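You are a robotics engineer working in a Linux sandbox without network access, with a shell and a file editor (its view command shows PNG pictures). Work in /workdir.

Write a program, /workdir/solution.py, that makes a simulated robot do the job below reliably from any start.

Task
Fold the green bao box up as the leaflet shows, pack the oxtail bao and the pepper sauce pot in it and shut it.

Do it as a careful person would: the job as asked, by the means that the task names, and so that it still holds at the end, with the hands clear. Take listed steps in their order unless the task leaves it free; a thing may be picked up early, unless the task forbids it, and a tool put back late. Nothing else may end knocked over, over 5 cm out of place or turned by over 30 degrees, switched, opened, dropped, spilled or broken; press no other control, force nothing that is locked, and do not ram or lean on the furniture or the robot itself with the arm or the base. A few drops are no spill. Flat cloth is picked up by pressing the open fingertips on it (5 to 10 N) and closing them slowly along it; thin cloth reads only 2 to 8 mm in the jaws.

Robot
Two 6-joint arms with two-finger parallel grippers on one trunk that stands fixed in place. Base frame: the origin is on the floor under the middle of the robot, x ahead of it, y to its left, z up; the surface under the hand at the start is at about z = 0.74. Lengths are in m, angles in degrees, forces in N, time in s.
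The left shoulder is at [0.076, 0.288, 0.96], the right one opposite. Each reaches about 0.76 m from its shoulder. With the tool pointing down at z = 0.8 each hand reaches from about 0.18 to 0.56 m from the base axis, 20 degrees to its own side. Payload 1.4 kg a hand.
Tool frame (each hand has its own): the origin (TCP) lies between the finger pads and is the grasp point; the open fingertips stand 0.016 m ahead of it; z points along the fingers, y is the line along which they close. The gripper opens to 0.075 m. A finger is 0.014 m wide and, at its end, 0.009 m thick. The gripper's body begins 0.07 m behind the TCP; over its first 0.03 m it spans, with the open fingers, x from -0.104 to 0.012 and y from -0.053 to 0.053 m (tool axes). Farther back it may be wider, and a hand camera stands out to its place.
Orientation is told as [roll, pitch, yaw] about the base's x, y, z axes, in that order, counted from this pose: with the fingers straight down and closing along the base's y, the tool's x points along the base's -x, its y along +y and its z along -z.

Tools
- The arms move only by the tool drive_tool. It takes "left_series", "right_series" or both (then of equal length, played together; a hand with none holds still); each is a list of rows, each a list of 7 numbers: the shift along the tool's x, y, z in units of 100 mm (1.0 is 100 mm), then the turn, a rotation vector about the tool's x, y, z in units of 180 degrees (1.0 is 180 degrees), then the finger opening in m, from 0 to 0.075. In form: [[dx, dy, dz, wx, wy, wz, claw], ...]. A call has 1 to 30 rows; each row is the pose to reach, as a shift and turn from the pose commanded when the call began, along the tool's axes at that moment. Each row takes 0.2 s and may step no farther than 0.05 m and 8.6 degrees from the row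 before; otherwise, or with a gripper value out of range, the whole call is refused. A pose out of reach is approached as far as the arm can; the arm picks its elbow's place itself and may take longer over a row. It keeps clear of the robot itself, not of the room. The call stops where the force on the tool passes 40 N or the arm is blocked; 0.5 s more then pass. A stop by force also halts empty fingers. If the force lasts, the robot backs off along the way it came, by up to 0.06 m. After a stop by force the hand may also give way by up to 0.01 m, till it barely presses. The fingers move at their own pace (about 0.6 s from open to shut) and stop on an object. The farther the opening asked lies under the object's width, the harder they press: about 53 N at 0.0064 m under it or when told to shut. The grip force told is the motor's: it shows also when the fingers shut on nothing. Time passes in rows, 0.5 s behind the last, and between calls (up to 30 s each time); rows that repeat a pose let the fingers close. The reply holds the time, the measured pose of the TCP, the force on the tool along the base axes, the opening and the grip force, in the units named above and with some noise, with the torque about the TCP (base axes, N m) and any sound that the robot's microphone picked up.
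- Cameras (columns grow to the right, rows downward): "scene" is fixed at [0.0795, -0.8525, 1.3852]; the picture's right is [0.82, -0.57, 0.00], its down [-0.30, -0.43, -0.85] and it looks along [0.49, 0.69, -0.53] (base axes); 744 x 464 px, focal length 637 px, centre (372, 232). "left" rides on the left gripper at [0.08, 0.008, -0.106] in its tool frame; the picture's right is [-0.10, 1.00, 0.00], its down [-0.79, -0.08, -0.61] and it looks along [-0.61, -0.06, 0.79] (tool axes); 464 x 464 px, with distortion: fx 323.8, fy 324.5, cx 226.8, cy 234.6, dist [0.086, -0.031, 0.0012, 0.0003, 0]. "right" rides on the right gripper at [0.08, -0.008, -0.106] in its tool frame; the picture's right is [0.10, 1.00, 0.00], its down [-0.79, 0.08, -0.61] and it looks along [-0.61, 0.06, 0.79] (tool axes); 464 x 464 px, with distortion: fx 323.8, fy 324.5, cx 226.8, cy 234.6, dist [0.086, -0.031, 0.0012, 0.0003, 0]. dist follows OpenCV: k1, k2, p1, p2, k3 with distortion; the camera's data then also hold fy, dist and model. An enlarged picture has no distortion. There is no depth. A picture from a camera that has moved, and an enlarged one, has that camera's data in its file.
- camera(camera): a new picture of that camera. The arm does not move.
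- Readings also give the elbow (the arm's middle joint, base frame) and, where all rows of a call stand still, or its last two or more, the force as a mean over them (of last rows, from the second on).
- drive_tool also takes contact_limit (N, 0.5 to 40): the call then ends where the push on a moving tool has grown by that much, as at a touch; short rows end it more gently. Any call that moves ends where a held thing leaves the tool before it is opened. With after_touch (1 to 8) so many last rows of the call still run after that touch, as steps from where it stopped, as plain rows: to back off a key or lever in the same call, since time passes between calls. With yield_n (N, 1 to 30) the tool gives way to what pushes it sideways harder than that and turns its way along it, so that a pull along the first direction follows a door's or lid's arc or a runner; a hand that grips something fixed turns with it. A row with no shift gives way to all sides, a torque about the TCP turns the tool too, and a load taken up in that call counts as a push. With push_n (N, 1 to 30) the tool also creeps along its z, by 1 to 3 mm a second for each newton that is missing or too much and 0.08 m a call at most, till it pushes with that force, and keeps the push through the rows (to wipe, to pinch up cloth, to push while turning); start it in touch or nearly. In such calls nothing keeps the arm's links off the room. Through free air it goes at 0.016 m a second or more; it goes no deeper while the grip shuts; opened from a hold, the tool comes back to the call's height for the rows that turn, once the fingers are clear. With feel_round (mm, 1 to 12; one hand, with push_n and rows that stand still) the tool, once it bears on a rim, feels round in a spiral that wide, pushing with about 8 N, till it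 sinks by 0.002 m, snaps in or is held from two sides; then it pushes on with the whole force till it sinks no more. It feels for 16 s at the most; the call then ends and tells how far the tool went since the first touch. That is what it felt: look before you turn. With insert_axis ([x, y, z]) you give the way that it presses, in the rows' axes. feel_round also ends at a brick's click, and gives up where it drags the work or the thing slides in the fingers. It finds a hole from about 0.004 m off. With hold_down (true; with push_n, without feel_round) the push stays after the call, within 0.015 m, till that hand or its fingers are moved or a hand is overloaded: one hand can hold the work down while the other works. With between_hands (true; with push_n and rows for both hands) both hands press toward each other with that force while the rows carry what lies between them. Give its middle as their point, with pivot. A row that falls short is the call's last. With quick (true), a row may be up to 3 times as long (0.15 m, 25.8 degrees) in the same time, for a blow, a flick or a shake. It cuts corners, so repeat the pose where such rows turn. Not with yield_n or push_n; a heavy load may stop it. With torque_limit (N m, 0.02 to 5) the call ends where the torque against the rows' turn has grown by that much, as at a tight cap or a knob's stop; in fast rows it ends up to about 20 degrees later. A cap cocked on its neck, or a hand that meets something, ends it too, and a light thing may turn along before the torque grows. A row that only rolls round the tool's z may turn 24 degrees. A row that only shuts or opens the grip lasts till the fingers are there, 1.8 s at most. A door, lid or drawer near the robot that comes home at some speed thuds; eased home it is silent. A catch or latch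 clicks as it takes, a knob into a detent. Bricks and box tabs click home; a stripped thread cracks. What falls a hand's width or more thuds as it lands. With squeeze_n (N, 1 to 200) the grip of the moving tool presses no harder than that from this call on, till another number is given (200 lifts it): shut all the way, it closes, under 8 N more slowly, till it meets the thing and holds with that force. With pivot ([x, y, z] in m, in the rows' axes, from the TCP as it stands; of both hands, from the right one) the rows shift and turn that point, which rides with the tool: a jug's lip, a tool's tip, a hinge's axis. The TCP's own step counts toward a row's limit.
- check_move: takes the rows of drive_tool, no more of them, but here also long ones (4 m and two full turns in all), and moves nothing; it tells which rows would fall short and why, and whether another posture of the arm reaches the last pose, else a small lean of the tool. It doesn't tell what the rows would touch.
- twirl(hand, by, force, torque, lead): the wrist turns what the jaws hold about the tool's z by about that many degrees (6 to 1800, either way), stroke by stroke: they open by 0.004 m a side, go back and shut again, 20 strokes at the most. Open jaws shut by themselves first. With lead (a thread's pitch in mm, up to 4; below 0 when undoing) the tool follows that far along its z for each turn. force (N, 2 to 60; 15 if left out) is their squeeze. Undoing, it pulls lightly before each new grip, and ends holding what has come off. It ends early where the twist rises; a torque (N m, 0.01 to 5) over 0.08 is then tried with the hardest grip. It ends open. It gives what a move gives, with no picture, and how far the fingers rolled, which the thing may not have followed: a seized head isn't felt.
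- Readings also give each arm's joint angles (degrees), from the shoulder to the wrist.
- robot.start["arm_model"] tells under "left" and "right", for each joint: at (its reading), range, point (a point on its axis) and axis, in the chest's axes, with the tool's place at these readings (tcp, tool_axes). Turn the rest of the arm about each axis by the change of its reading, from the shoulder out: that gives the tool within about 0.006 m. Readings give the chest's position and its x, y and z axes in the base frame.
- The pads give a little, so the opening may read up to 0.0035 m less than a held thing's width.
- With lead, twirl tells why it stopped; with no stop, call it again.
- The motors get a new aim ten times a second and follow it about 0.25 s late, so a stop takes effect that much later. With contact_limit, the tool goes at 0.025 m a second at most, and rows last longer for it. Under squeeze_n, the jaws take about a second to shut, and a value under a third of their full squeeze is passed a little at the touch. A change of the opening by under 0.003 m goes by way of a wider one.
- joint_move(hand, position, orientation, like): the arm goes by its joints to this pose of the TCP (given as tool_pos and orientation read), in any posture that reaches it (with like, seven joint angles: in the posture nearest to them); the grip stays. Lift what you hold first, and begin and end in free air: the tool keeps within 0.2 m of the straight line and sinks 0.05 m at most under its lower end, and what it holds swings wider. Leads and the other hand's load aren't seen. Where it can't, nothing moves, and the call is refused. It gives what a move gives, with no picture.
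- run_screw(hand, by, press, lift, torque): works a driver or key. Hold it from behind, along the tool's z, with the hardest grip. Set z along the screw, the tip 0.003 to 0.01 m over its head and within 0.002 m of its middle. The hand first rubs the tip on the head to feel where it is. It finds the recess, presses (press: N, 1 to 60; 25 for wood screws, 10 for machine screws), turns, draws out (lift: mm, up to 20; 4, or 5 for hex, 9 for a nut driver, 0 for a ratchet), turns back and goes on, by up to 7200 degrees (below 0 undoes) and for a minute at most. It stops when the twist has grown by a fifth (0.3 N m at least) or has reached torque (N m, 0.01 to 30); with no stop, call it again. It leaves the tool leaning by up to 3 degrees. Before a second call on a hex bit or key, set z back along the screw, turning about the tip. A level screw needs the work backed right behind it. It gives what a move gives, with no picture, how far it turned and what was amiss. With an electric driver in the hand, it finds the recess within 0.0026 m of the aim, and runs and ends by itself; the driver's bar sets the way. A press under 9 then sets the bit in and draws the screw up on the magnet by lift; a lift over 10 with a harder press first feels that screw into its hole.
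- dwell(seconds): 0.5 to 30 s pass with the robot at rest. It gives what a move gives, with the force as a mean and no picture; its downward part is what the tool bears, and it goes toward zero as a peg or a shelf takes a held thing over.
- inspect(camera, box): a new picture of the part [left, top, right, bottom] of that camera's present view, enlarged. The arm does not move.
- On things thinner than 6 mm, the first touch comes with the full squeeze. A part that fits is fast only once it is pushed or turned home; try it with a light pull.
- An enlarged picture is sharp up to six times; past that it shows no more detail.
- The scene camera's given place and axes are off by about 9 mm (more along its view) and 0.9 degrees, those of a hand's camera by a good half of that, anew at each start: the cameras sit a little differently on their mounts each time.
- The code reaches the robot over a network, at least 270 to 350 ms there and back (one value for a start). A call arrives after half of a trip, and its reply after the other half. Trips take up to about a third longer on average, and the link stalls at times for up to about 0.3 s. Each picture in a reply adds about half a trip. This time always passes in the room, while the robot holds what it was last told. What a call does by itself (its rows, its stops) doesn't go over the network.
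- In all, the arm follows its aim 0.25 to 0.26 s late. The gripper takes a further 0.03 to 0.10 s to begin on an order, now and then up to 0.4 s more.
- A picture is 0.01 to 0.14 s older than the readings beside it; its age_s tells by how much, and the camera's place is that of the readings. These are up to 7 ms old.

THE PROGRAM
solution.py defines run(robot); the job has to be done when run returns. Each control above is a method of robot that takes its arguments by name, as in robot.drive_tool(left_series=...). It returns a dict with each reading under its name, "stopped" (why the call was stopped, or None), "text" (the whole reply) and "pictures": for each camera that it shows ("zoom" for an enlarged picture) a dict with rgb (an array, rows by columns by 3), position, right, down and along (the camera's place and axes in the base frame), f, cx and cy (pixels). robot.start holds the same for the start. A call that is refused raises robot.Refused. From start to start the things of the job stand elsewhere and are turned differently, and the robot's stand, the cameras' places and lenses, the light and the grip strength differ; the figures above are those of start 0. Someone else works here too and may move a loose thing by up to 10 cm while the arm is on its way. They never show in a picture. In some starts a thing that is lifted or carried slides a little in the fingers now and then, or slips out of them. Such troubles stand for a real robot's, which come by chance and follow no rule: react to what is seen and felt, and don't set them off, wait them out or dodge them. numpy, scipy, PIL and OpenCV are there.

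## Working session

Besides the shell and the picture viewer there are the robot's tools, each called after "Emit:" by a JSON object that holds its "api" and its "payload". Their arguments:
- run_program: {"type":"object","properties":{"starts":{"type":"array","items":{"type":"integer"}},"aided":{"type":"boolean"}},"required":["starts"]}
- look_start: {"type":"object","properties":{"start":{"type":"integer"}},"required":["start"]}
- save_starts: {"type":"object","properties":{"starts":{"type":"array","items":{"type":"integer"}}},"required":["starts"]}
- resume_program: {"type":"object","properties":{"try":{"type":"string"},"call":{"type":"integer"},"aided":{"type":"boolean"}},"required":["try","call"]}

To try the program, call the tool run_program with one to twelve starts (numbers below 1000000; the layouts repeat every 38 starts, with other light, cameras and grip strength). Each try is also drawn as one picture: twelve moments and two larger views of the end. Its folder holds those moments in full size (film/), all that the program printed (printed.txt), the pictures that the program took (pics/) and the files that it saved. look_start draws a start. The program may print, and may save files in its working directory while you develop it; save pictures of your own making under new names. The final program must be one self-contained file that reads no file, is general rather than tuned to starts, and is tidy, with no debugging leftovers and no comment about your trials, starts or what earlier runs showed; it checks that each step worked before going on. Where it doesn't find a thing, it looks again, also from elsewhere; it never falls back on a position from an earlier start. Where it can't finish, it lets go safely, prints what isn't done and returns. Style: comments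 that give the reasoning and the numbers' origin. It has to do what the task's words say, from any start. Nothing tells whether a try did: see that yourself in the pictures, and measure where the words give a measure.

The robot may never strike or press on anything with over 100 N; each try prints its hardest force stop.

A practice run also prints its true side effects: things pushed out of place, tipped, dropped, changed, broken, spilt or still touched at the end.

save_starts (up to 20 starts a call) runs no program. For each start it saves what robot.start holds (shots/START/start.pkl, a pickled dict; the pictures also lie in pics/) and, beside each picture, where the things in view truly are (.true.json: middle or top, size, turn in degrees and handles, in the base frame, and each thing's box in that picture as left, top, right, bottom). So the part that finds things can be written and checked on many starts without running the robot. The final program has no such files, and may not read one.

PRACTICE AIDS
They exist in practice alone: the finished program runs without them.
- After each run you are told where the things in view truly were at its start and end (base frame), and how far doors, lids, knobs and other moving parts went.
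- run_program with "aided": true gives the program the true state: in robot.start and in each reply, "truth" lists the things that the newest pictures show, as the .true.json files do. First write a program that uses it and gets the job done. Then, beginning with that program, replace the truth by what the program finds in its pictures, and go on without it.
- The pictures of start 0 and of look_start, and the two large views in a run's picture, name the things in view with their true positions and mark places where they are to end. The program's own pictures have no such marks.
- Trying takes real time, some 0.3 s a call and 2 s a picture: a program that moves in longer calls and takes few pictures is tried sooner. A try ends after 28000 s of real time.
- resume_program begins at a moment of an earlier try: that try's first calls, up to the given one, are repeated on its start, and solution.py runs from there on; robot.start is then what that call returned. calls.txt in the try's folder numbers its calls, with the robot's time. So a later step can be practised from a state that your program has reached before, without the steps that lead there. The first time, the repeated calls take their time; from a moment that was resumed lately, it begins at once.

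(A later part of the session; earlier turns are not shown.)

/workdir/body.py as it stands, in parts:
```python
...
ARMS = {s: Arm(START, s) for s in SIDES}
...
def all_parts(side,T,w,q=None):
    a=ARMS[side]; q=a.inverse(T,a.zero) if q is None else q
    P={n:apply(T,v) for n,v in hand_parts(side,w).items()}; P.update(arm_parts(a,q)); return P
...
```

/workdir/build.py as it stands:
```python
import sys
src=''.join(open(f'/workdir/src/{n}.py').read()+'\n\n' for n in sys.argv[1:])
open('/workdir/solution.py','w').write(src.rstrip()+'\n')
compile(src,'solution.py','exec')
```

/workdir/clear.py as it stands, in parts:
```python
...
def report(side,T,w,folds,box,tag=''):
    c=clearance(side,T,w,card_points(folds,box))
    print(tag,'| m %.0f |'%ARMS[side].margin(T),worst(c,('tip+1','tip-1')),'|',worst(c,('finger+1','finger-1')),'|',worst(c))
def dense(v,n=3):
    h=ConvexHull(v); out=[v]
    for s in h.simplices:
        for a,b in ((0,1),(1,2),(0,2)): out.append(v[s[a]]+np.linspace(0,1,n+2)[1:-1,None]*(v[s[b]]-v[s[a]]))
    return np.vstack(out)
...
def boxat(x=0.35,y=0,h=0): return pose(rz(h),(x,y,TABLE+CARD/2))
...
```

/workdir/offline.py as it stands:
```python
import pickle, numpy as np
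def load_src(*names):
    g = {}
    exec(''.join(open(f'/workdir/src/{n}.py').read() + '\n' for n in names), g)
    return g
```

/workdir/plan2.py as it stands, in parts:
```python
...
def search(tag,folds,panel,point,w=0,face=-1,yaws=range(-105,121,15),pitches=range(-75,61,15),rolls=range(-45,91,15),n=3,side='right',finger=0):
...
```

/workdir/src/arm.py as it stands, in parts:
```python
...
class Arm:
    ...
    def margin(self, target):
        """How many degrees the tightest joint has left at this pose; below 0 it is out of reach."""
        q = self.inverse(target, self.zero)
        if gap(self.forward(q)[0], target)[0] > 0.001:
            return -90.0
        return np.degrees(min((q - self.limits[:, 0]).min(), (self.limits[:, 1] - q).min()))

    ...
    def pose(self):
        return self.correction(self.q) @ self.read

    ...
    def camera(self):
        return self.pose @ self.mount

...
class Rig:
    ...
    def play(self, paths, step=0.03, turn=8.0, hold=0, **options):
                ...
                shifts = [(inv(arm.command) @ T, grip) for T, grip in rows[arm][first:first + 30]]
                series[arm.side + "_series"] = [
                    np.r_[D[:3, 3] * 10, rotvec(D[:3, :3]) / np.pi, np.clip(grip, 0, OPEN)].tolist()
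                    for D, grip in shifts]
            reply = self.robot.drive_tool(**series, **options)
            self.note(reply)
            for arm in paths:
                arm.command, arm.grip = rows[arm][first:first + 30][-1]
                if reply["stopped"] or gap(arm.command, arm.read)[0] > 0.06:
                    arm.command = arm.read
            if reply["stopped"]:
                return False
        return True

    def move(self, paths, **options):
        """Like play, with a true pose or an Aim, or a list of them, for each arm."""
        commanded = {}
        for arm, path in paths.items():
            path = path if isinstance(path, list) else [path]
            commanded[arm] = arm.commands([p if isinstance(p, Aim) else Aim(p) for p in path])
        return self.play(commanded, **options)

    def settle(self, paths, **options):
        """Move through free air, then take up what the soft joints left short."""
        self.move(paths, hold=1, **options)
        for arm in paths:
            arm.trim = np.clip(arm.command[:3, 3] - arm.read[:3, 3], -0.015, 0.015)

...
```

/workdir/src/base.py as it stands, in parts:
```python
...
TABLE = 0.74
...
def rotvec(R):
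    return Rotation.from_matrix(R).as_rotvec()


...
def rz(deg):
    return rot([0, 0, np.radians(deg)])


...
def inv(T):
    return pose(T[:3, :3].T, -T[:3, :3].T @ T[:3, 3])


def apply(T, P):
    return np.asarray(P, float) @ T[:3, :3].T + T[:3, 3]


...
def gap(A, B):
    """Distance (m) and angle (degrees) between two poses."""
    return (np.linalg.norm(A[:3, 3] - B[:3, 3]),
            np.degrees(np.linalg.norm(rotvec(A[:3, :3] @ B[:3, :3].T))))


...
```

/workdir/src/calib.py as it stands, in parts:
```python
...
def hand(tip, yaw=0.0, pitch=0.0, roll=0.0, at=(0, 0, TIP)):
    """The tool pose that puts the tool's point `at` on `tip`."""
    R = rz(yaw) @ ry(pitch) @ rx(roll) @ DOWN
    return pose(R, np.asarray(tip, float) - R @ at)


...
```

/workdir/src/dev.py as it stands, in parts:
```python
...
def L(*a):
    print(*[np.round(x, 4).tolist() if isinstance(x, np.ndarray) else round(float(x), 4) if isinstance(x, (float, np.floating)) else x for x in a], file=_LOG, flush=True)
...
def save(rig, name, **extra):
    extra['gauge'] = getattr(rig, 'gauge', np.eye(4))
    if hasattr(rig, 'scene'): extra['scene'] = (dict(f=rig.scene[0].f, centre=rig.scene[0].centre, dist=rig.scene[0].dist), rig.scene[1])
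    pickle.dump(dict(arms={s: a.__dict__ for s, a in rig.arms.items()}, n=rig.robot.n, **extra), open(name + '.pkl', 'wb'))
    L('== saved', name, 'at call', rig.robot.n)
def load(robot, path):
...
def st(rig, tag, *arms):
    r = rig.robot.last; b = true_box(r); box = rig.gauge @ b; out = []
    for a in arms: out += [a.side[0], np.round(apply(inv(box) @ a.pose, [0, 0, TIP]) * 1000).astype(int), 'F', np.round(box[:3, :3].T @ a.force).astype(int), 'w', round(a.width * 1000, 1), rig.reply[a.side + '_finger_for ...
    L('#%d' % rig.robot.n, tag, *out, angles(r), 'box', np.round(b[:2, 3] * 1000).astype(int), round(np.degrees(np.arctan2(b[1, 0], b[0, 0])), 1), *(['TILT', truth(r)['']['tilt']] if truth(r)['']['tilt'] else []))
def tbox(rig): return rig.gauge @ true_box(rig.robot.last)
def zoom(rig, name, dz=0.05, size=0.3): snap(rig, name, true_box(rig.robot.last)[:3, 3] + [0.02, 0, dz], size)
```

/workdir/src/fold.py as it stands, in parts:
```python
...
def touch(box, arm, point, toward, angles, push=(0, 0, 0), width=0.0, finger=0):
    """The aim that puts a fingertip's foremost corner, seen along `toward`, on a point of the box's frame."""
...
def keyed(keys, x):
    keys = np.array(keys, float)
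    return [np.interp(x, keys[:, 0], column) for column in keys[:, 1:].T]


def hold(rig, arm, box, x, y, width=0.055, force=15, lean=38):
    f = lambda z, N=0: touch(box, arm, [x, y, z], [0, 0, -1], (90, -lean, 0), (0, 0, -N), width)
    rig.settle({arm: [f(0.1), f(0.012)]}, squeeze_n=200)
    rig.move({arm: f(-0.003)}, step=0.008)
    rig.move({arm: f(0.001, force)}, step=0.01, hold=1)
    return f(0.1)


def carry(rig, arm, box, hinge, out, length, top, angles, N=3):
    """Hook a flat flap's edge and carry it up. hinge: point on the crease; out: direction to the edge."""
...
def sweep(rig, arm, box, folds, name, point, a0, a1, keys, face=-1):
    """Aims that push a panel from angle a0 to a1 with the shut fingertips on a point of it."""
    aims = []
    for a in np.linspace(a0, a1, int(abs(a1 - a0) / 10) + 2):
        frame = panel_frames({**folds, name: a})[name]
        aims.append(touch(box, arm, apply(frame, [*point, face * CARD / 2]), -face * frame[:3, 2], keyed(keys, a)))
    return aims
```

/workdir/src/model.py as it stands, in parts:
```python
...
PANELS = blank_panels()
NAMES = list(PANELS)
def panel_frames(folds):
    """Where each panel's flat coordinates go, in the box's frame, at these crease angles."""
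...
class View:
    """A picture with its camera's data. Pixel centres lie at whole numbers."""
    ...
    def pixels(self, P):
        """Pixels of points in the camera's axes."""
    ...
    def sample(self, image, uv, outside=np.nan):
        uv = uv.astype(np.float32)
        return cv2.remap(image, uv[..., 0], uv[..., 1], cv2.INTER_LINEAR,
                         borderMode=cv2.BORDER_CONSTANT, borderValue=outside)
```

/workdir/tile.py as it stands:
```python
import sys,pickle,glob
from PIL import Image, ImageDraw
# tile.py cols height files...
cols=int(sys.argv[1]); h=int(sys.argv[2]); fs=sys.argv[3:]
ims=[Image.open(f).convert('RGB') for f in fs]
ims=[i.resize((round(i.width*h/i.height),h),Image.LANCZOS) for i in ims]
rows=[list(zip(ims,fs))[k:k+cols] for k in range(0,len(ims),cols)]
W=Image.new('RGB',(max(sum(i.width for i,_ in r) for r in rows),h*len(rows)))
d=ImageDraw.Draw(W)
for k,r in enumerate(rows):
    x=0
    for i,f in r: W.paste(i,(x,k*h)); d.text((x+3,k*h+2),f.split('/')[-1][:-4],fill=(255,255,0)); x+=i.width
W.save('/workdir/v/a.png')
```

View /workdir/v/a.png

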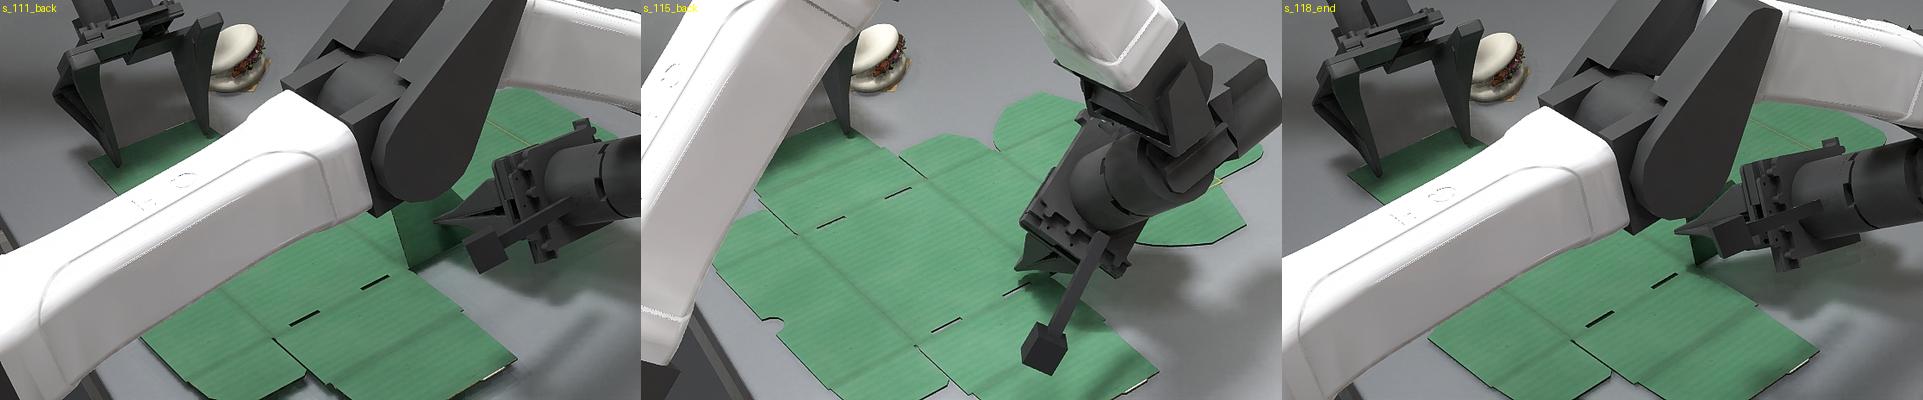

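```bash
cd /workdir
python3 - <<'EOF'
s=open('/workdir/src/fold.py').read()
s=s.replace("    return f(0.1)\n","    return [f(0.001), f(0.012), f(0.1)]\n")
open('/workdir/src/fold.py','w').write(s)
EOF
cat > plan3.py <<'EOF'
from plan2 import *
Lh,Rh=ARMS['left'],ARMS['right']
for x,h in ((0.34,0),(0.40,-25)):
    box=boxat(x,0.0 if h==0 else 0.06,h); print('x',x)
    T=touch(box,Rh,np.array([0.185,-0.141,0]),np.array([0,1,-1]),(0,-12,0)).target; report('right',T,0,{},box,'carry')
    for a,l,wg,r,Y,ang in ((0,0,35,0.122,-0.11,(0,-5,62)),(12,5,35,0.115,-0.088,(0,-5,65)),(25,8,30,0.105,-0.078,(0,-5,65)),(45,8,25,0.095,-0.075,(0,0,65)),(65,8,15,0.085,-0.075,(5,10,65)),(90,8,12,0.075,-0.075,(10,15,60)),(110,5,12,0.058,-0.075,(15,10,55)),(145,0,12,0.052,-0.075,(25,-20,45))):
        f={'front':85,'right wing':wg,'back':a,'lid':l}; fr=panel_frames(f)['right wing' if Y<-0.0825 else 'lid' if r>0.067 else 'back']
        T=touch(box,Rh,apply(fr,[0.056+r,Y,-0.0008]),fr[:3,2],ang).target
        report('right',T,0,f,box,'back %d'%a)
EOF
python3 plan3.py
```

```text
x 0.34
carry | m 44 | tip+1-right wing -0 | finger+1-right wing 12 | body-right back ear 59
back 0 | m 26 | tip+1-right wing -1 | finger+1-right wing -3 | body-table 4
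back 12 | m 24 | tip+1-right wing 1 | finger+1-right wing 0 | body-table 16
back 25 | m 24 | tip+1-right wing -2 | finger+1-right wing -3 | body-right wing 3
back 45 | m 24 | tip+1-right wing -2 | finger+1-right wing -2 | body-right wing -6
back 65 | m 23 | tip+1-right wing -0 | finger+1-right wing 2 | body-right wing 4
back 90 | m 28 | tip-1-lid 1 | finger-1-right wing 5 | body-right wing 22
back 110 | m 33 | tip-1-back 1 | finger-1-right back ear 5 | body-right back ear 28
back 145 | m 41 | tip+1-back 1 | finger-1-right back ear 6 | body-right back ear 26
x 0.4
carry | m 46 | tip+1-right wing -0 | finger+1-right wing 12 | body-right back ear 59
back 0 | m 39 | tip+1-right wing -1 | finger+1-right wing -3 | body-table 4
back 12 | m 38 | tip+1-right wing 1 | finger+1-right wing 0 | body-table 16
back 25 | m 40 | tip+1-right wing -2 | finger+1-right wing -3 | body-right wing 3
back 45 | m 40 | tip+1-right wing -2 | finger+1-right wing -2 | body-right wing -6
back 65 | m 33 | tip+1-right wing -0 | finger+1-right wing 2 | body-right wing 4
back 90 | m 33 | tip-1-lid 1 | finger-1-right wing 5 | body-right wing 22
back 110 | m 37 | tip-1-back 1 | finger-1-right back ear 5 | body-right back ear 28
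back 145 | m 51 | tip+1-back 1 | finger-1-right back ear 6 | body-right back ear 26
```

```bash
cd /workdir; cat > src/f3.py <<'EOF'
def run(robot):
    rig, d = load(robot, '023_start0/cal'); Lh, Rh = rig.left, rig.right
    rig.robot.camera(camera='scene'); st(rig, 'begin')
    up = hold(rig, Lh, tbox(rig), 0.025, 0.015, 0.045, 22); st(rig, 'held', Lh)
    carry(rig, Rh, tbox(rig), np.array([-0.056, -0.028, 0]), (-1, 0, 0), 0.0663, 75, (90, -10, 0), 5)
    rig.move({Lh: up})
    up = hold(rig, Lh, tbox(rig), 0.0, 0.2, 0.075, 20, 40); st(rig, 'held', Lh)
    keys = [(15, 90, -15, -15), (60, 90, -15, -10), (145, 90, -15, 0)]
    sw = lambda a, b: sweep(rig, Rh, tbox(rig), {}, 'front', (-0.056 - 0.052, -0.04), a, b, keys)
    rig.move({Rh: sw(20, 145)}, hold=1); st(rig, 'over', Rh)
    rig.robot.dwell(seconds=5)
    rig.move({Rh: sw(145, 55)}, hold=1); st(rig, 'back', Rh)
    rig.move({Rh: touch(tbox(rig), Rh, [-0.12, -0.06, 0.12], [0, 0, -1], (60, -15, 0))})
    rig.move({Rh: touch(tbox(rig), Rh, [0.05, -0.17, 0.12], [0, 0, -1], (0, -10, 0))})
    save(rig, 'front')
    carry(rig, Rh, tbox(rig), np.array([0.18, -0.0825, 0]), (0, -1, 0), 0.0583, 45, (0, -12, 0), 3)
    save(rig, 'wing')
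    box = tbox(rig); T = lambda x, y, z, *a: touch(box, Rh, [x, y, z], [0, 1, 0], a)
    rig.settle({Rh: T(0.18, -0.15, 0.010, 0, -5, 30)}); st(rig, 'before', Rh)
    rig.move({Rh: [T(0.18, -0.128, 0.011, 0, -5, 35), T(0.178, -0.114, 0.018, 0, -5, 62)]}, step=0.01); st(rig, 'under', Rh)
    keys = [(12, 0.115, -0.088, 0, -5, 65), (25, 0.105, -0.075, 0, -5, 65), (45, 0.095, -0.072, 0, 0, 65), (65, 0.085, -0.072, 5, 10, 65),
            (90, 0.075, -0.072, 10, 15, 60), (110, 0.058, -0.072, 15, 10, 55), (145, 0.052, -0.072, 25, -20, 45)]
    def at(a):
        r, y, *ang = keyed(keys, a); fr = panel_frames({'back': a})['back']
        return touch(box, Rh, apply(fr, [0.056 + r, y, -0.0008]), fr[:3, 2], ang)
    sw = lambda a, b: [at(x) for x in np.linspace(a, b, int(abs(a - b) / 8) + 2)]
    for a, b in ((12, 13), (13, 30), (30, 60), (60, 95), (95, 120), (120, 145)):
        rig.move({Rh: sw(a, b)}, step=0.015, hold=1); st(rig, 'back %d' % b, Rh)
        if b in (60, 145): zoom(rig, 'back')
    rig.robot.dwell(seconds=5)
    rig.move({Rh: sw(145, 62)}, hold=1); st(rig, 'back', Rh); zoom(rig, 'end')
    save(rig, 'back')
EOF
python3 build.py base model vision0 arm calib dev fold f3
```

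```text
(no output)
```

Emit:
{"api": "resume_program", "payload": {"try": "023_start0", "call": 82, "aided": true}}

```text
start 0: the program ran to its end; ended at 226 s after 36 calls; force stops 0; side effects: bao box left inner is still touched; picture: runs/029_start0/film.png
truly, at the start (base frame, m): green bao box middle [0.37, -0.074, 0.741], turned -84.0 degrees; oxtail bao middle [0.436, 0.278, 0.761], turned 51.0 degrees; green bao box inside top [0.374, -0.074, 0.742], turned -84.0 degrees; pepper sauce pot middle [0.504, -0.331, 0.756], turned -177.0 degrees; green bao box left wall top middle [0.354, 0.085, 0.741], turned to 0.0 degrees (shut 90.0, open 0.0); green bao box left outer wall middle [0.358, 0.049, 0.741], turned to -0.0 degrees (shut 90.0, open 0.0); green bao box left inner wall middle [0.351, 0.12, 0.741], turned to 0.0 degrees (shut 90.0, open 0.0); green bao box left front ear middle [0.272, 0.029, 0.741], turned to -0.0 degrees (shut 90.0, open 0.0); green bao box left back ear middle [0.446, 0.047, 0.741], turned to 0.0 degrees (shut 90.0, open 0.0); green bao box right wall top middle [0.387, -0.234, 0.741], turned to 0.0 degrees (shut 90.0, open 0.0); green bao box right inner wall middle [0.39, -0.269, 0.741], turned to 0.0 degrees (shut 90.0, open 0.0); green bao box right outer wall middle [0.383, -0.198, 0.741], turned to -0.0 degrees (shut 90.0, open 0.0); green bao box right front ear middle [0.294, -0.196, 0.741], turned to -0.0 degrees (shut 90.0, open 0.0); green bao box front wall middle [0.282, -0.083, 0.741], turned to 0.0 degrees (shut 90.0, open 0.0); green bao box right back ear middle [0.469, -0.178, 0.741], turned to 0.0 degrees (shut 90.0, open 0.0); green bao box back wall middle [0.46, -0.065,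 0.741], turned to -0.0 degrees (shut 90.0, open 0.0)
truly, at the end (base frame, m): green bao box middle [0.335, -0.01, 0.741], turned -86.0 degrees; oxtail bao middle [0.436, 0.278, 0.761], turned 51.0 degrees; green bao box inside top [0.339, -0.01, 0.742], turned -86.0 degrees; pepper sauce pot middle [0.504, -0.331, 0.756], turned -177.0 degrees; green bao box left inner wall middle [0.322, 0.185, 0.741], turned to 0.8 degrees (shut 90.0, open 0.0); green bao box left wall top middle [0.325, 0.15, 0.741], turned to -0.5 degrees (shut 90.0, open 0.0); green bao box right back ear middle [0.429, -0.117, 0.741], turned to 0.2 degrees (shut 90.0, open 0.0); green bao box left outer wall middle [0.327, 0.115, 0.741], turned to -0.3 degrees (shut 90.0, open 0.0); green bao box right lid wing middle [0.52, -0.106, 0.741], turned to 0.1 degrees (shut 90.0, open 0.0); green bao box back wall middle [0.424, -0.004, 0.741], turned to -0.1 degrees (shut 90.0, open 0.0); green bao box left back ear middle [0.415, 0.109, 0.741], turned to 0.5 degrees (shut 90.0, open 0.0); green bao box left front ear middle [0.24, 0.098, 0.742], turned to 0.6 degrees (shut 90.0, open 0.0); green bao box right outer wall middle [0.342, -0.134, 0.741], turned to 0.3 degrees (shut 90.0, open 0.0); green bao box lid middle [0.512, 0.001, 0.741], turned to 0.1 degrees (shut 90.0, open 0.0); green bao box right wall top middle [0.344, -0.17, 0.741], turned to -0.2 degrees (shut 90.0, open 0.0); green bao box right inner wall middle [0.347, -0.205, 0.741], turned to -0.3 degrees (shut 90.0, open 0.0)
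truly, parts that move: green bao box left wall top turns from 90 (shut) to 0 (open) degrees: 0 at the start, -0.5 to 1.4 on the way, -0.5 at the end; green bao box left outer wall turns from 90 (shut) to 0 (open) degrees: -0 at the start, -0.5 to 1.5 on the way, -0.3 at the end; green bao box left inner wall turns from 90 (shut) to 0 (open) degrees: 0 at the start, 0 to 1.4 on the way, 0.8 at the end; green bao box left front ear turns from 90 (shut) to 0 (open) degrees: -0 at the start, -0 to 0.6 on the way, 0.6 at the end; green bao box left back ear turns from 90 (shut) to 0 (open) degrees: 0 at the start, 0 to 0.5 on the way, 0.5 at the end; green bao box right wall top turns from 90 (shut) to 0 (open) degrees: 0 at the start, -0.2 to 0 on the way, -0.2 at the end; green bao box right inner wall turns from 90 (shut) to 0 (open) degrees: 0 at the start, -0.3 to 0 on the way, -0.3 at the end; green bao box right outer wall turns from 90 (shut) to 0 (open) degrees: -0 at the start, -0 to 0.3 on the way, 0.3 at the end
```

```bash
cd /workdir; R=$(ls -d runs/*|tail -1); echo $R; cat $R/log.txt $R/printed.txt; python3 tile.py 3 400 $R/s_*
```

```text
runs/029_start0
resume left off by [0.0004, 0.2]
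resume right off by [0.0006, 0.2439]
#83 begin  box [353, -24] 2.8
#86 held l [22, 14, 1] F [0, 2, 22] w 44.6 0.0  box [354, -25] 2.9
   #87 drive_tool None {'right hand out of reach, approached as far as the arm can': "row 14 (row 14: the arm would meet the robot's body; short by 0.022 m and 0.0 degrees)"}
   #88 drive_tool None {'right hand out of reach, approached as far as the arm can': "row 1 (row 1: the arm would meet the robot's body; short by 0.005 m and 0.0 degrees)"}
#89 caught r [-97, -7, 38] F [-1, -1, 0] w 0.1 41.2  box [354, -25] 2.9
#90 carried r [-82, -24, 88] F [-1, 1, 0] w 0.1 40.9  box [354, -25] 2.9
#91 let go r [-144, -20, 67] F [0, 0, 1] w 0.1 40.9  box [354, -25] 2.9
#95 held l [-2, 196, 3] F [2, 1, 19] w 74.9 0.1  box [334, -10] 3.1
   #96 drive_tool None {'right hand out of reach, approached as far as the arm can': "row 2 (row 2: the arm would meet the robot's body; short by 0.007 m and 4.0 degrees)"}
#96 over r [-116, -43, 47] F [1, 1, 0] w 0.1 40.7  box [334, -10] 3.1
#98 back r [-97, -49, 24] F [1, 1, 0] w 0.1 40.9  box [334, -10] 3.1
== saved front at call 100
#103 caught r [186, -146, 0] F [-3, -5, 3] w 0.1 40.9  box [334, -10] 3.5
#104 carried r [186, -144, 29] F [-1, -3, 0] w 0.1 40.6 liw=1 low=2 lwt=1 rlw=8 box [335, -9] 3.5 TILT 4
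#105 let go r [187, -171, 20] F [1, 0, 2] w 0.1 40.8  box [335, -10] 3.5
== saved wing at call 105
#106 before r [181, -161, 4] F [-1, 0, 0] w 0.1 40.6  box [335, -10] 3.5
#107 under r [177, -118, 9] F [-5, 1, 1] w 0.1 40.6  box [335, -10] 3.5
#108 back 13 r [172, -92, 11] F [-1, 0, 0] w 0.1 40.9  box [335, -10] 3.5
#109 back 30 r [152, -78, 36] F [4, -1, -1] w 0.1 40.9  box [335, -10] 3.5
#110 back 60 r [108, -76, 65] F [1, -1, 0] w 0.1 41.0  box [335, -10] 3.5
#112 back 95 r [59, -65, 71] F [-2, 0, 0] w 0.1 41.0  box [335, -10] 3.5
#113 back 120 r [33, -65, 51] F [0, -1, -2] w 0.1 40.8  box [335, -10] 3.5
#114 back 145 r [15, -64, 34] F [2, 0, 0] w 0.1 40.7  box [335, -10] 3.5
#117 back r [102, -74, 62] F [-3, 1, 0] w 0.1 40.9  box [335, -10] 3.5
== saved back at call 118
```

View /workdir/v/a.png

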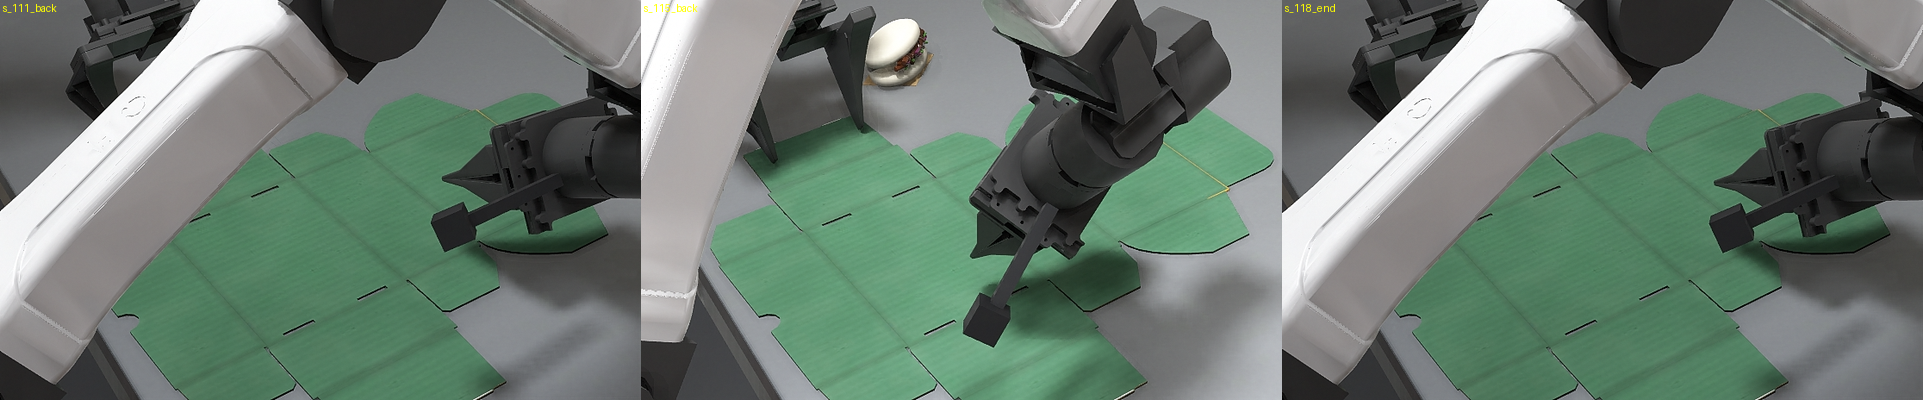

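```bash
cd /workdir
cat > src/f4.py <<'EOF'
def probe(rig, arm, Ts):
    rows = []
    for T in Ts:
        D = inv(arm.command) @ T; rows.append(np.r_[D[:3, 3] * 10, rotvec(D[:3, :3]) / np.pi, 0.0].tolist())
    return rig.robot.check_move(**{arm.side + '_series': rows})
def run(robot):
    rig, d = load(robot, '023_start0/cal'); Lh, Rh = rig.left, rig.right
    rig.robot.camera(camera='scene'); st(rig, 'begin')
    box = tbox(rig); f = lambda z, N=0: touch(box, Lh, [0.025, 0.015, z], [0, 0, -1], (90, -38, 0), (0, 0, -N), 0.045)
    rig.settle({Lh: [f(0.1), f(0.012)]}); L(Lh.trim)
    for z, N in ((-0.003, 0), (0.001, 22), (0.001, 0), (0.012, 0), (0.1, 0)):
        rig.move({Lh: f(z, N)}, step=0.01, hold=1); st(rig, 'h %g %g' % (z, N), Lh)
    box = tbox(rig); f = lambda z, N=0: touch(box, Lh, [0.0, 0.2, z], [0, 0, -1], (90, -40, 0), (0, 0, -N), 0.075)
    rig.settle({Lh: [f(0.1), f(0.012)]}); L(Lh.trim); st(rig, 'above', Lh)
    for z, N in ((-0.003, 0), (0.001, 10), (0.001, 20), (0.001, 0), (0.012, 0), (0.1, 0)):
        rig.move({Lh: f(z, N)}, step=0.01, hold=1); st(rig, 'h %g %g' % (z, N), Lh)
    out = []
    for ang in ((90, -10, 0), (90, -25, 0), (90, -15, -15), (90, -15, -35), (90, -40, -30), (0, -40, 0), (0, -40, 30), (0, -70, 0), (90, -15, -70)):
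        for y in (0.0, -0.06, -0.12):
            z = 0.745 if max(-ang[1], -ang[2]) < 60 else 0.85
            xs = np.arange(0.44, 0.149, -0.01)
            Ts = [hand([x, y, z], *ang) for x in xs]
            r = probe(rig, Rh, Ts); txt = r['text']
            if not out: L(txt)
            out.append((ang, y, z, xs, txt))
    pickle.dump(out, open('probe.pkl', 'wb'))
EOF
python3 build.py base model vision0 arm calib dev fold f4
```

```text
(no output)
```

Emit:
{"api": "resume_program", "payload": {"try": "023_start0", "call": 82, "aided": true}}

```text
start 0: the program ran to its end; ended at 182 s after 41 calls; force stops 0; side effects: none; picture: runs/030_start0/film.png
truly, at the start (base frame, m): green bao box middle [0.37, -0.074, 0.741], turned -84.0 degrees; oxtail bao middle [0.436, 0.278, 0.761], turned 51.0 degrees; green bao box inside top [0.374, -0.074, 0.742], turned -84.0 degrees; pepper sauce pot middle [0.504, -0.331, 0.756], turned -177.0 degrees; green bao box left wall top middle [0.354, 0.085, 0.741], turned to 0.0 degrees (shut 90.0, open 0.0); green bao box left outer wall middle [0.358, 0.049, 0.741], turned to -0.0 degrees (shut 90.0, open 0.0); green bao box left inner wall middle [0.351, 0.12, 0.741], turned to 0.0 degrees (shut 90.0, open 0.0); green bao box left front ear middle [0.272, 0.029, 0.741], turned to -0.0 degrees (shut 90.0, open 0.0); green bao box left back ear middle [0.446, 0.047, 0.741], turned to 0.0 degrees (shut 90.0, open 0.0); green bao box right wall top middle [0.387, -0.234, 0.741], turned to 0.0 degrees (shut 90.0, open 0.0); green bao box right inner wall middle [0.39, -0.269, 0.741], turned to 0.0 degrees (shut 90.0, open 0.0); green bao box right outer wall middle [0.383, -0.198, 0.741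], turned to -0.0 degrees (shut 90.0, open 0.0); green bao box right front ear middle [0.294, -0.196, 0.741], turned to -0.0 degrees (shut 90.0, open 0.0); green bao box front wall middle [0.282, -0.083, 0.741], turned to 0.0 degrees (shut 90.0, open 0.0); green bao box right back ear middle [0.469, -0.178, 0.741], turned to 0.0 degrees (shut 90.0, open 0.0); green bao box back wall middle [0.46, -0.065, 0.741], turned to -0.0 degrees (shut 90.0, open 0.0)
truly, at the end (base frame, m): green bao box middle [0.331, -0.006, 0.741], turned -87.0 degrees; oxtail bao middle [0.436, 0.278, 0.761], turned 51.0 degrees; green bao box inside top [0.335, -0.006, 0.742], turned -87.0 degrees; pepper sauce pot middle [0.504, -0.331, 0.756], turned -177.0 degrees; green bao box left inner wall middle [0.32, 0.189, 0.741], turned to 0.3 degrees (shut 90.0, open 0.0); green bao box left wall top middle [0.322, 0.154, 0.741], turned to -0.3 degrees (shut 90.0, open 0.0); green bao box left outer wall middle [0.324, 0.118, 0.741], turned to 0.0 degrees (shut 90.0, open 0.0); green bao box left front ear middle [0.237, 0.102, 0.741], turned to 0.0 degrees (shut 90.0, open 0.0); green bao box left back ear middle [0.412, 0.112, 0.741], turned to 0.0 degrees (shut 90.0, open 0.0); green bao box right inner wall middle [0.342, -0.201, 0.741], turned to 0.0 degrees (shut 90.0, open 0.0); green bao box right wall top middle [0.34, -0.166, 0.741], turned to -0.0 degrees (shut 90.0, open 0.0); green bao box right outer wall middle [0.338, -0.13, 0.741], turned to 0.0 degrees (shut 90.0, open 0.0); green bao box right front ear middle [0.25, -0.124, 0.741], turned to 0.0 degrees (shut 90.0, open 0.0); green bao box left lid wing middle [0.503, 0.112, 0.741], turned to 0.1 degrees (shut 90.0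, open 0.0); green bao box front wall middle [0.242, -0.011, 0.741], turned to 0.1 degrees (shut 90.0, open 0.0); green bao box back wall middle [0.42, -0.001, 0.741], turned to -0.0 degrees (shut 90.0, open 0.0)
truly, parts that move: green bao box left wall top turns from 90 (shut) to 0 (open) degrees: 0 at the start, -0.3 to 0 on the way, -0.3 at the end; green bao box left outer wall turns from 90 (shut) to 0 (open) degrees: -0 at the start, -0.1 to -0 on the way, 0 at the end; green bao box left inner wall turns from 90 (shut) to 0 (open) degrees: 0 at the start, 0 to 0.3 on the way, 0.3 at the end; green bao box left front ear turns from 90 (shut) to 0 (open) degrees: -0 at the start, -0 to -0 on the way, 0 at the end; green bao box left back ear turns from 90 (shut) to 0 (open) degrees: 0 at the start, 0 to 0 on the way, 0 at the end; green bao box right wall top turns from 90 (shut) to 0 (open) degrees: 0 at the start, 0 to 0 on the way, -0 at the end; green bao box right inner wall turns from 90 (shut) to 0 (open) degrees: 0 at the start, 0 to 0 on the way, 0 at the end; green bao box right outer wall turns from 90 (shut) to 0 (open) degrees: -0 at the start, -0 to -0 on the way, 0 at the end
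```

```bash
cd /workdir; R=$(ls -d runs/*|tail -1); echo $R; cut -c1-700 $R/log.txt | grep -v check_move; cat $R/printed.txt
```

```text
runs/030_start0
resume left off by [0.0004, 0.2]
resume right off by [0.0006, 0.2439]
#83 begin  box [353, -24] 2.8
[-0.0019, -0.0003, -0.002]
#85 h -0.003 0 l [27, 9, 6] F [0, 0, 1] w 45.2 0.1  box [354, -25] 2.9
#86 h 0.001 22 l [21, 14, 0] F [1, 1, 22] w 44.6 0.0  box [354, -25] 2.9
#87 h 0.001 0 l [23, 12, 2] F [0, 3, 21] w 44.6 0.0  box [354, -25] 2.9
#88 h 0.012 0 l [23, 12, 2] F [1, 0, 16] w 44.6 0.1  box [354, -25] 2.9
#89 h 0.1 0 l [1, 32, 27] F [1, 0, -2] w 45.0 0.1  box [331, -6] 3.1
[-0.0019, 0.0003, -0.0063]
#90 above l [0, 194, 21] F [0, -1, 0] w 74.8 0.0  box [331, -6] 3.1
#91 h -0.003 0 l [-1, 194, 5] F [0, 1, 6] w 74.8 0.1  box [331, -6] 3.1
#92 h 0.001 10 l [-2, 195, 3] F [1, 2, 11] w 74.7 0.1  box [331, -6] 3.1
#93 h 0.001 20 l [-3, 196, 3] F [0, 2, 21] w 74.7 0.3  box [331, -6] 3.1
#94 h 0.001 0 l [-2, 194, 5] F [1, 0, 3] w 74.8 0.1  box [331, -6] 3.1
#95 h 0.012 0 l [-3, 195, 12] F [1, 0, -1] w 74.8 0.1  box [331, -6] 3.1
#96 h 0.1 0 l [-4, 193, 101] F [0, 1, -1] w 74.8 0.0  box [331, -6] 3.1
right hand would fall short: row 23, 24, 25, 26, 27, 28, 29, 30 (row 23: the arm would meet the robot's body; short by 0.009 m and 0.0 degrees; no clear posture reaches the last pose from here)
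```

```bash
cd /workdir; python3 - <<'EOF'
s=open('src/arm.py').read()
s=s.replace('''                if reply["stopped"] or gap(arm.command, arm.read)[0] > 0.06:
                    arm.command = arm.read''','''                if reply["stopped"]:
                    arm.command = arm.read''')
open('src/arm.py','w').write(s)
EOF
cat > plan4.py <<'EOF'
from clear import *
import re
for ang,y,z,xs,txt in pickle.load(open('runs/030_start0/probe.pkl','rb')):
    m=re.search(r'short: row ([\d, ]+) \(row \d+: ([^;]*);',txt)
    if not m: print(ang,y,'ok'); continue
    rows=[int(r) for r in m.group(1).split(',')]; ok=[x for i,x in enumerate(xs) if i+1 not in rows]
    if not ok: print(ang,y,'none',m.group(2)); continue
    T=hand([min(ok),y,z],*ang); P=all_parts('right',T,0)
    near={n:np.hypot(v[:,0],v[:,1]).min() for n,v in ((n,dense(v)) for n,v in P.items()) if n not in('upper',)}
    n=min(near,key=near.get); v=dense(P[n]); p=v[np.hypot(v[:,0],v[:,1]).argmin()]
    print(ang,y,'x %.2f..%.2f'%(min(ok),max(ok)),m.group(2)[:28],n,p,'margin %.0f'%ARMS['right'].margin(T))
EOF
python3 plan4.py
```

```text
(90, -10, 0) 0.0 x 0.23..0.44 the arm would meet the robot elbow [ 0.118 -0.1    1.182] margin 60
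(90, -10, 0) -0.06 x 0.23..0.44 the arm would meet the robot elbow [ 0.119 -0.133  1.199] margin 46
(90, -10, 0) -0.12 x 0.23..0.44 the arm would meet the robot body [ 0.188 -0.034  0.835] margin 34
(90, -25, 0) 0.0 x 0.23..0.44 the arm would meet the robot elbow [ 0.116 -0.13   1.198] margin 44
(90, -25, 0) -0.06 x 0.23..0.44 the arm would meet the robot body [ 0.188 -0.001  0.854] margin 32
(90, -25, 0) -0.12 x 0.23..0.44 the arm would meet the robot body [ 0.188 -0.061  0.854] margin 23
(90, -15, -15) 0.0 x 0.25..0.44 the arm would meet the robot fore [ 0.137 -0.057  1.103] margin 49
(90, -15, -15) -0.06 x 0.25..0.44 the arm would meet the robot j5 [ 0.144 -0.089  1.015] margin 35
(90, -15, -15) -0.12 x 0.25..0.44 the arm would meet the robot body [ 0.182 -0.047  0.859] margin 23
(90, -15, -35) 0.0 x 0.29..0.44 the arm would meet the robot j5 [ 0.126 -0.044  0.966] margin 45
(90, -15, -35) -0.06 x 0.29..0.44 the arm would meet the robot motor [ 0.143 -0.047  0.915] margin 31
(90, -15, -35) -0.12 x 0.29..0.44 the arm would meet the robot motor [ 0.143 -0.107  0.915] margin 18
(90, -40, -30) 0.0 x 0.28..0.44 the arm would meet the robot elbow [ 0.113 -0.111  1.189] margin 25
(90, -40, -30) -0.06 x 0.28..0.44 the arm would meet the robot elbow [ 0.132 -0.129  1.195] margin 13
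(90, -40, -30) -0.12 x 0.28..0.44 the arm would meet the robot body [ 0.191 -0.089  0.864] margin 3
(0, -40, 0) 0.0 x 0.33..0.44 the arm would meet the robot camera [ 0.159 -0.001  0.79 ] margin 53
(0, -40, 0) -0.06 x 0.33..0.44 the arm would meet the robot camera [ 0.159 -0.054  0.79 ] margin 39
(0, -40, 0) -0.12 x 0.33..0.44 the arm would meet the robot camera [ 0.159 -0.114  0.79 ] margin 27
(0, -40, 30) 0.0 x 0.30..0.44 the arm would meet the robot camera [ 0.14  -0.067  0.777] margin 26
(0, -40, 30) -0.06 x 0.30..0.44 the arm would meet the robot camera [ 0.14  -0.127  0.777] margin 16
(0, -40, 30) -0.12 x 0.30..0.44 the arm would meet the robot camera [ 0.155 -0.173  0.759] margin 8
(0, -70, 0) 0.0 x 0.34..0.44 the arm would meet the robot j5 [ 0.123 -0.051  1.005] margin 28
(0, -70, 0) -0.06 x 0.34..0.44 the arm would meet the robot motor [ 0.144 -0.04   0.943] margin 26
(0, -70, 0) -0.12 x 0.34..0.44 the arm would meet the robot motor [ 0.15  -0.09   0.959] margin 13
(90, -15, -70) 0.0 x 0.32..0.44 the arm would meet the robot j5 [ 0.096 -0.027  0.964] margin 26
(90, -15, -70) -0.06 x 0.32..0.44 the arm would meet the robot motor [ 0.107 -0.018  0.91 ] margin 28
(90, -15, -70) -0.12 x 0.32..0.44 the arm would meet the robot motor [ 0.112 -0.067  0.925] margin 14
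```

```bash
cd /workdir; cat tables.py layouts.py | head -80
```

```text
from body import *
W=[]
for k in range(20):
    st=pickle.load(open(f'shots/{k}/start.pkl','rb')); v=View(st['pictures']['scene'])
    x,y=np.meshgrid(np.linspace(0.85,0.0,255),np.linspace(0.65,-0.65,390),indexing='ij')
    im=v.sample(v.rgb,v.pixels(apply(inv(v.told),np.stack([x,y,0*x+TABLE],-1))),0)[...,::-1].copy()
    for xx in (0.2,): cv2.line(im,(0,int((0.85-xx)*300)),(390,int((0.85-xx)*300)),(0,0,255),1)
    for yy in (-.4,0,.4): cv2.circle(im,(int((0.65-yy)*300),int((0.85-.4)*300)),2,(0,0,255),-1)
    cv2.putText(im,str(k),(5,20),0,0.7,(0,255,255),2); W.append(im)
cv2.imwrite('v/a.png',np.vstack([np.hstack(W[i:i+5]) for i in range(0,20,5)]))
from offline import *
import json,glob
globals().update(load_src('base','model'))
W=np.full((4*330,5*400,3),255,np.uint8)
for k in range(20):
    th={}
    for f in glob.glob(f'shots/{k}/pics/*.true.json'):
        for t in json.load(open(f))['things']: th[t['name']]=t
    im=np.full((330,400,3),255,np.uint8)
    px=lambda P:np.round(np.c_[200-np.atleast_2d(P)[:,1]*360,340-np.atleast_2d(P)[:,0]*360]).astype(np.int32)
    b=th.get('green bao box')
    if b:
        B=pose(rz(b['yaw']+90),b['centre'])
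        for n in NAMES: cv2.polylines(im,[px(apply(B,np.c_[PANELS[n][3],np.zeros(len(PANELS[n][3]))]))],True,(0,140,0))
    B=pose(None,(0.35,0,0))
    for n in NAMES: cv2.polylines(im,[px(apply(B,np.c_[PANELS[n][3],np.zeros(len(PANELS[n][3]))]))],True,(220,200,200))
    for n,t in th.items():
        if 'box' in n or 'centre' not in t: continue
        s=t.get('size',[.02,.02]); c=np.array([[1,1,0],[1,-1,0],[-1,-1,0],[-1,1,0]])*np.r_[s[0],s[1],0]/2
        cv2.polylines(im,[px(apply(pose(rz(t.get('yaw',0)),t['centre']),c))],True,(0,0,220),2)
    cv2.putText(im,str(k),(5,20),0,0.7,(0,0,0)); cv2.rectangle(im,(0,0),(399,329),(0,0,0))
    W[k//5*330:k//5*330+330,k%5*400:k%5*400+400]=im
cv2.imwrite('v/a.png',W)
```

```bash
cd /workdir; cat > tables.py <<'EOF'
from body import *
W=[]
for k in range(20):
    st=pickle.load(open(f'shots/{k}/start.pkl','rb')); v=View(st['pictures']['scene'])
    x,y=np.meshgrid(np.linspace(0.85,0.05,240),np.linspace(0.55,-0.55,330),indexing='ij')
    im=v.sample(v.rgb,v.pixels(apply(inv(v.told),np.stack([x,y,0*x+TABLE],-1))),0)[...,::-1].copy()
    B=pose(rz(20),(0.375,0.0,0))
    for n in NAMES:
        P=apply(B,np.c_[PANELS[n][3],np.zeros(len(PANELS[n][3]))]); cv2.polylines(im,[np.round(np.c_[(0.55-P[:,1])*300,(0.85-P[:,0])*300]).astype(np.int32)],True,(0,0,255),1)
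    cv2.putText(im,str(k),(5,20),0,0.7,(0,255,255),2); W.append(im)
cv2.imwrite('v/a.png',np.vstack([np.hstack(W[i:i+5]) for i in range(0,20,5)]))
EOF
python3 tables.py
```

```text
(no output)
```

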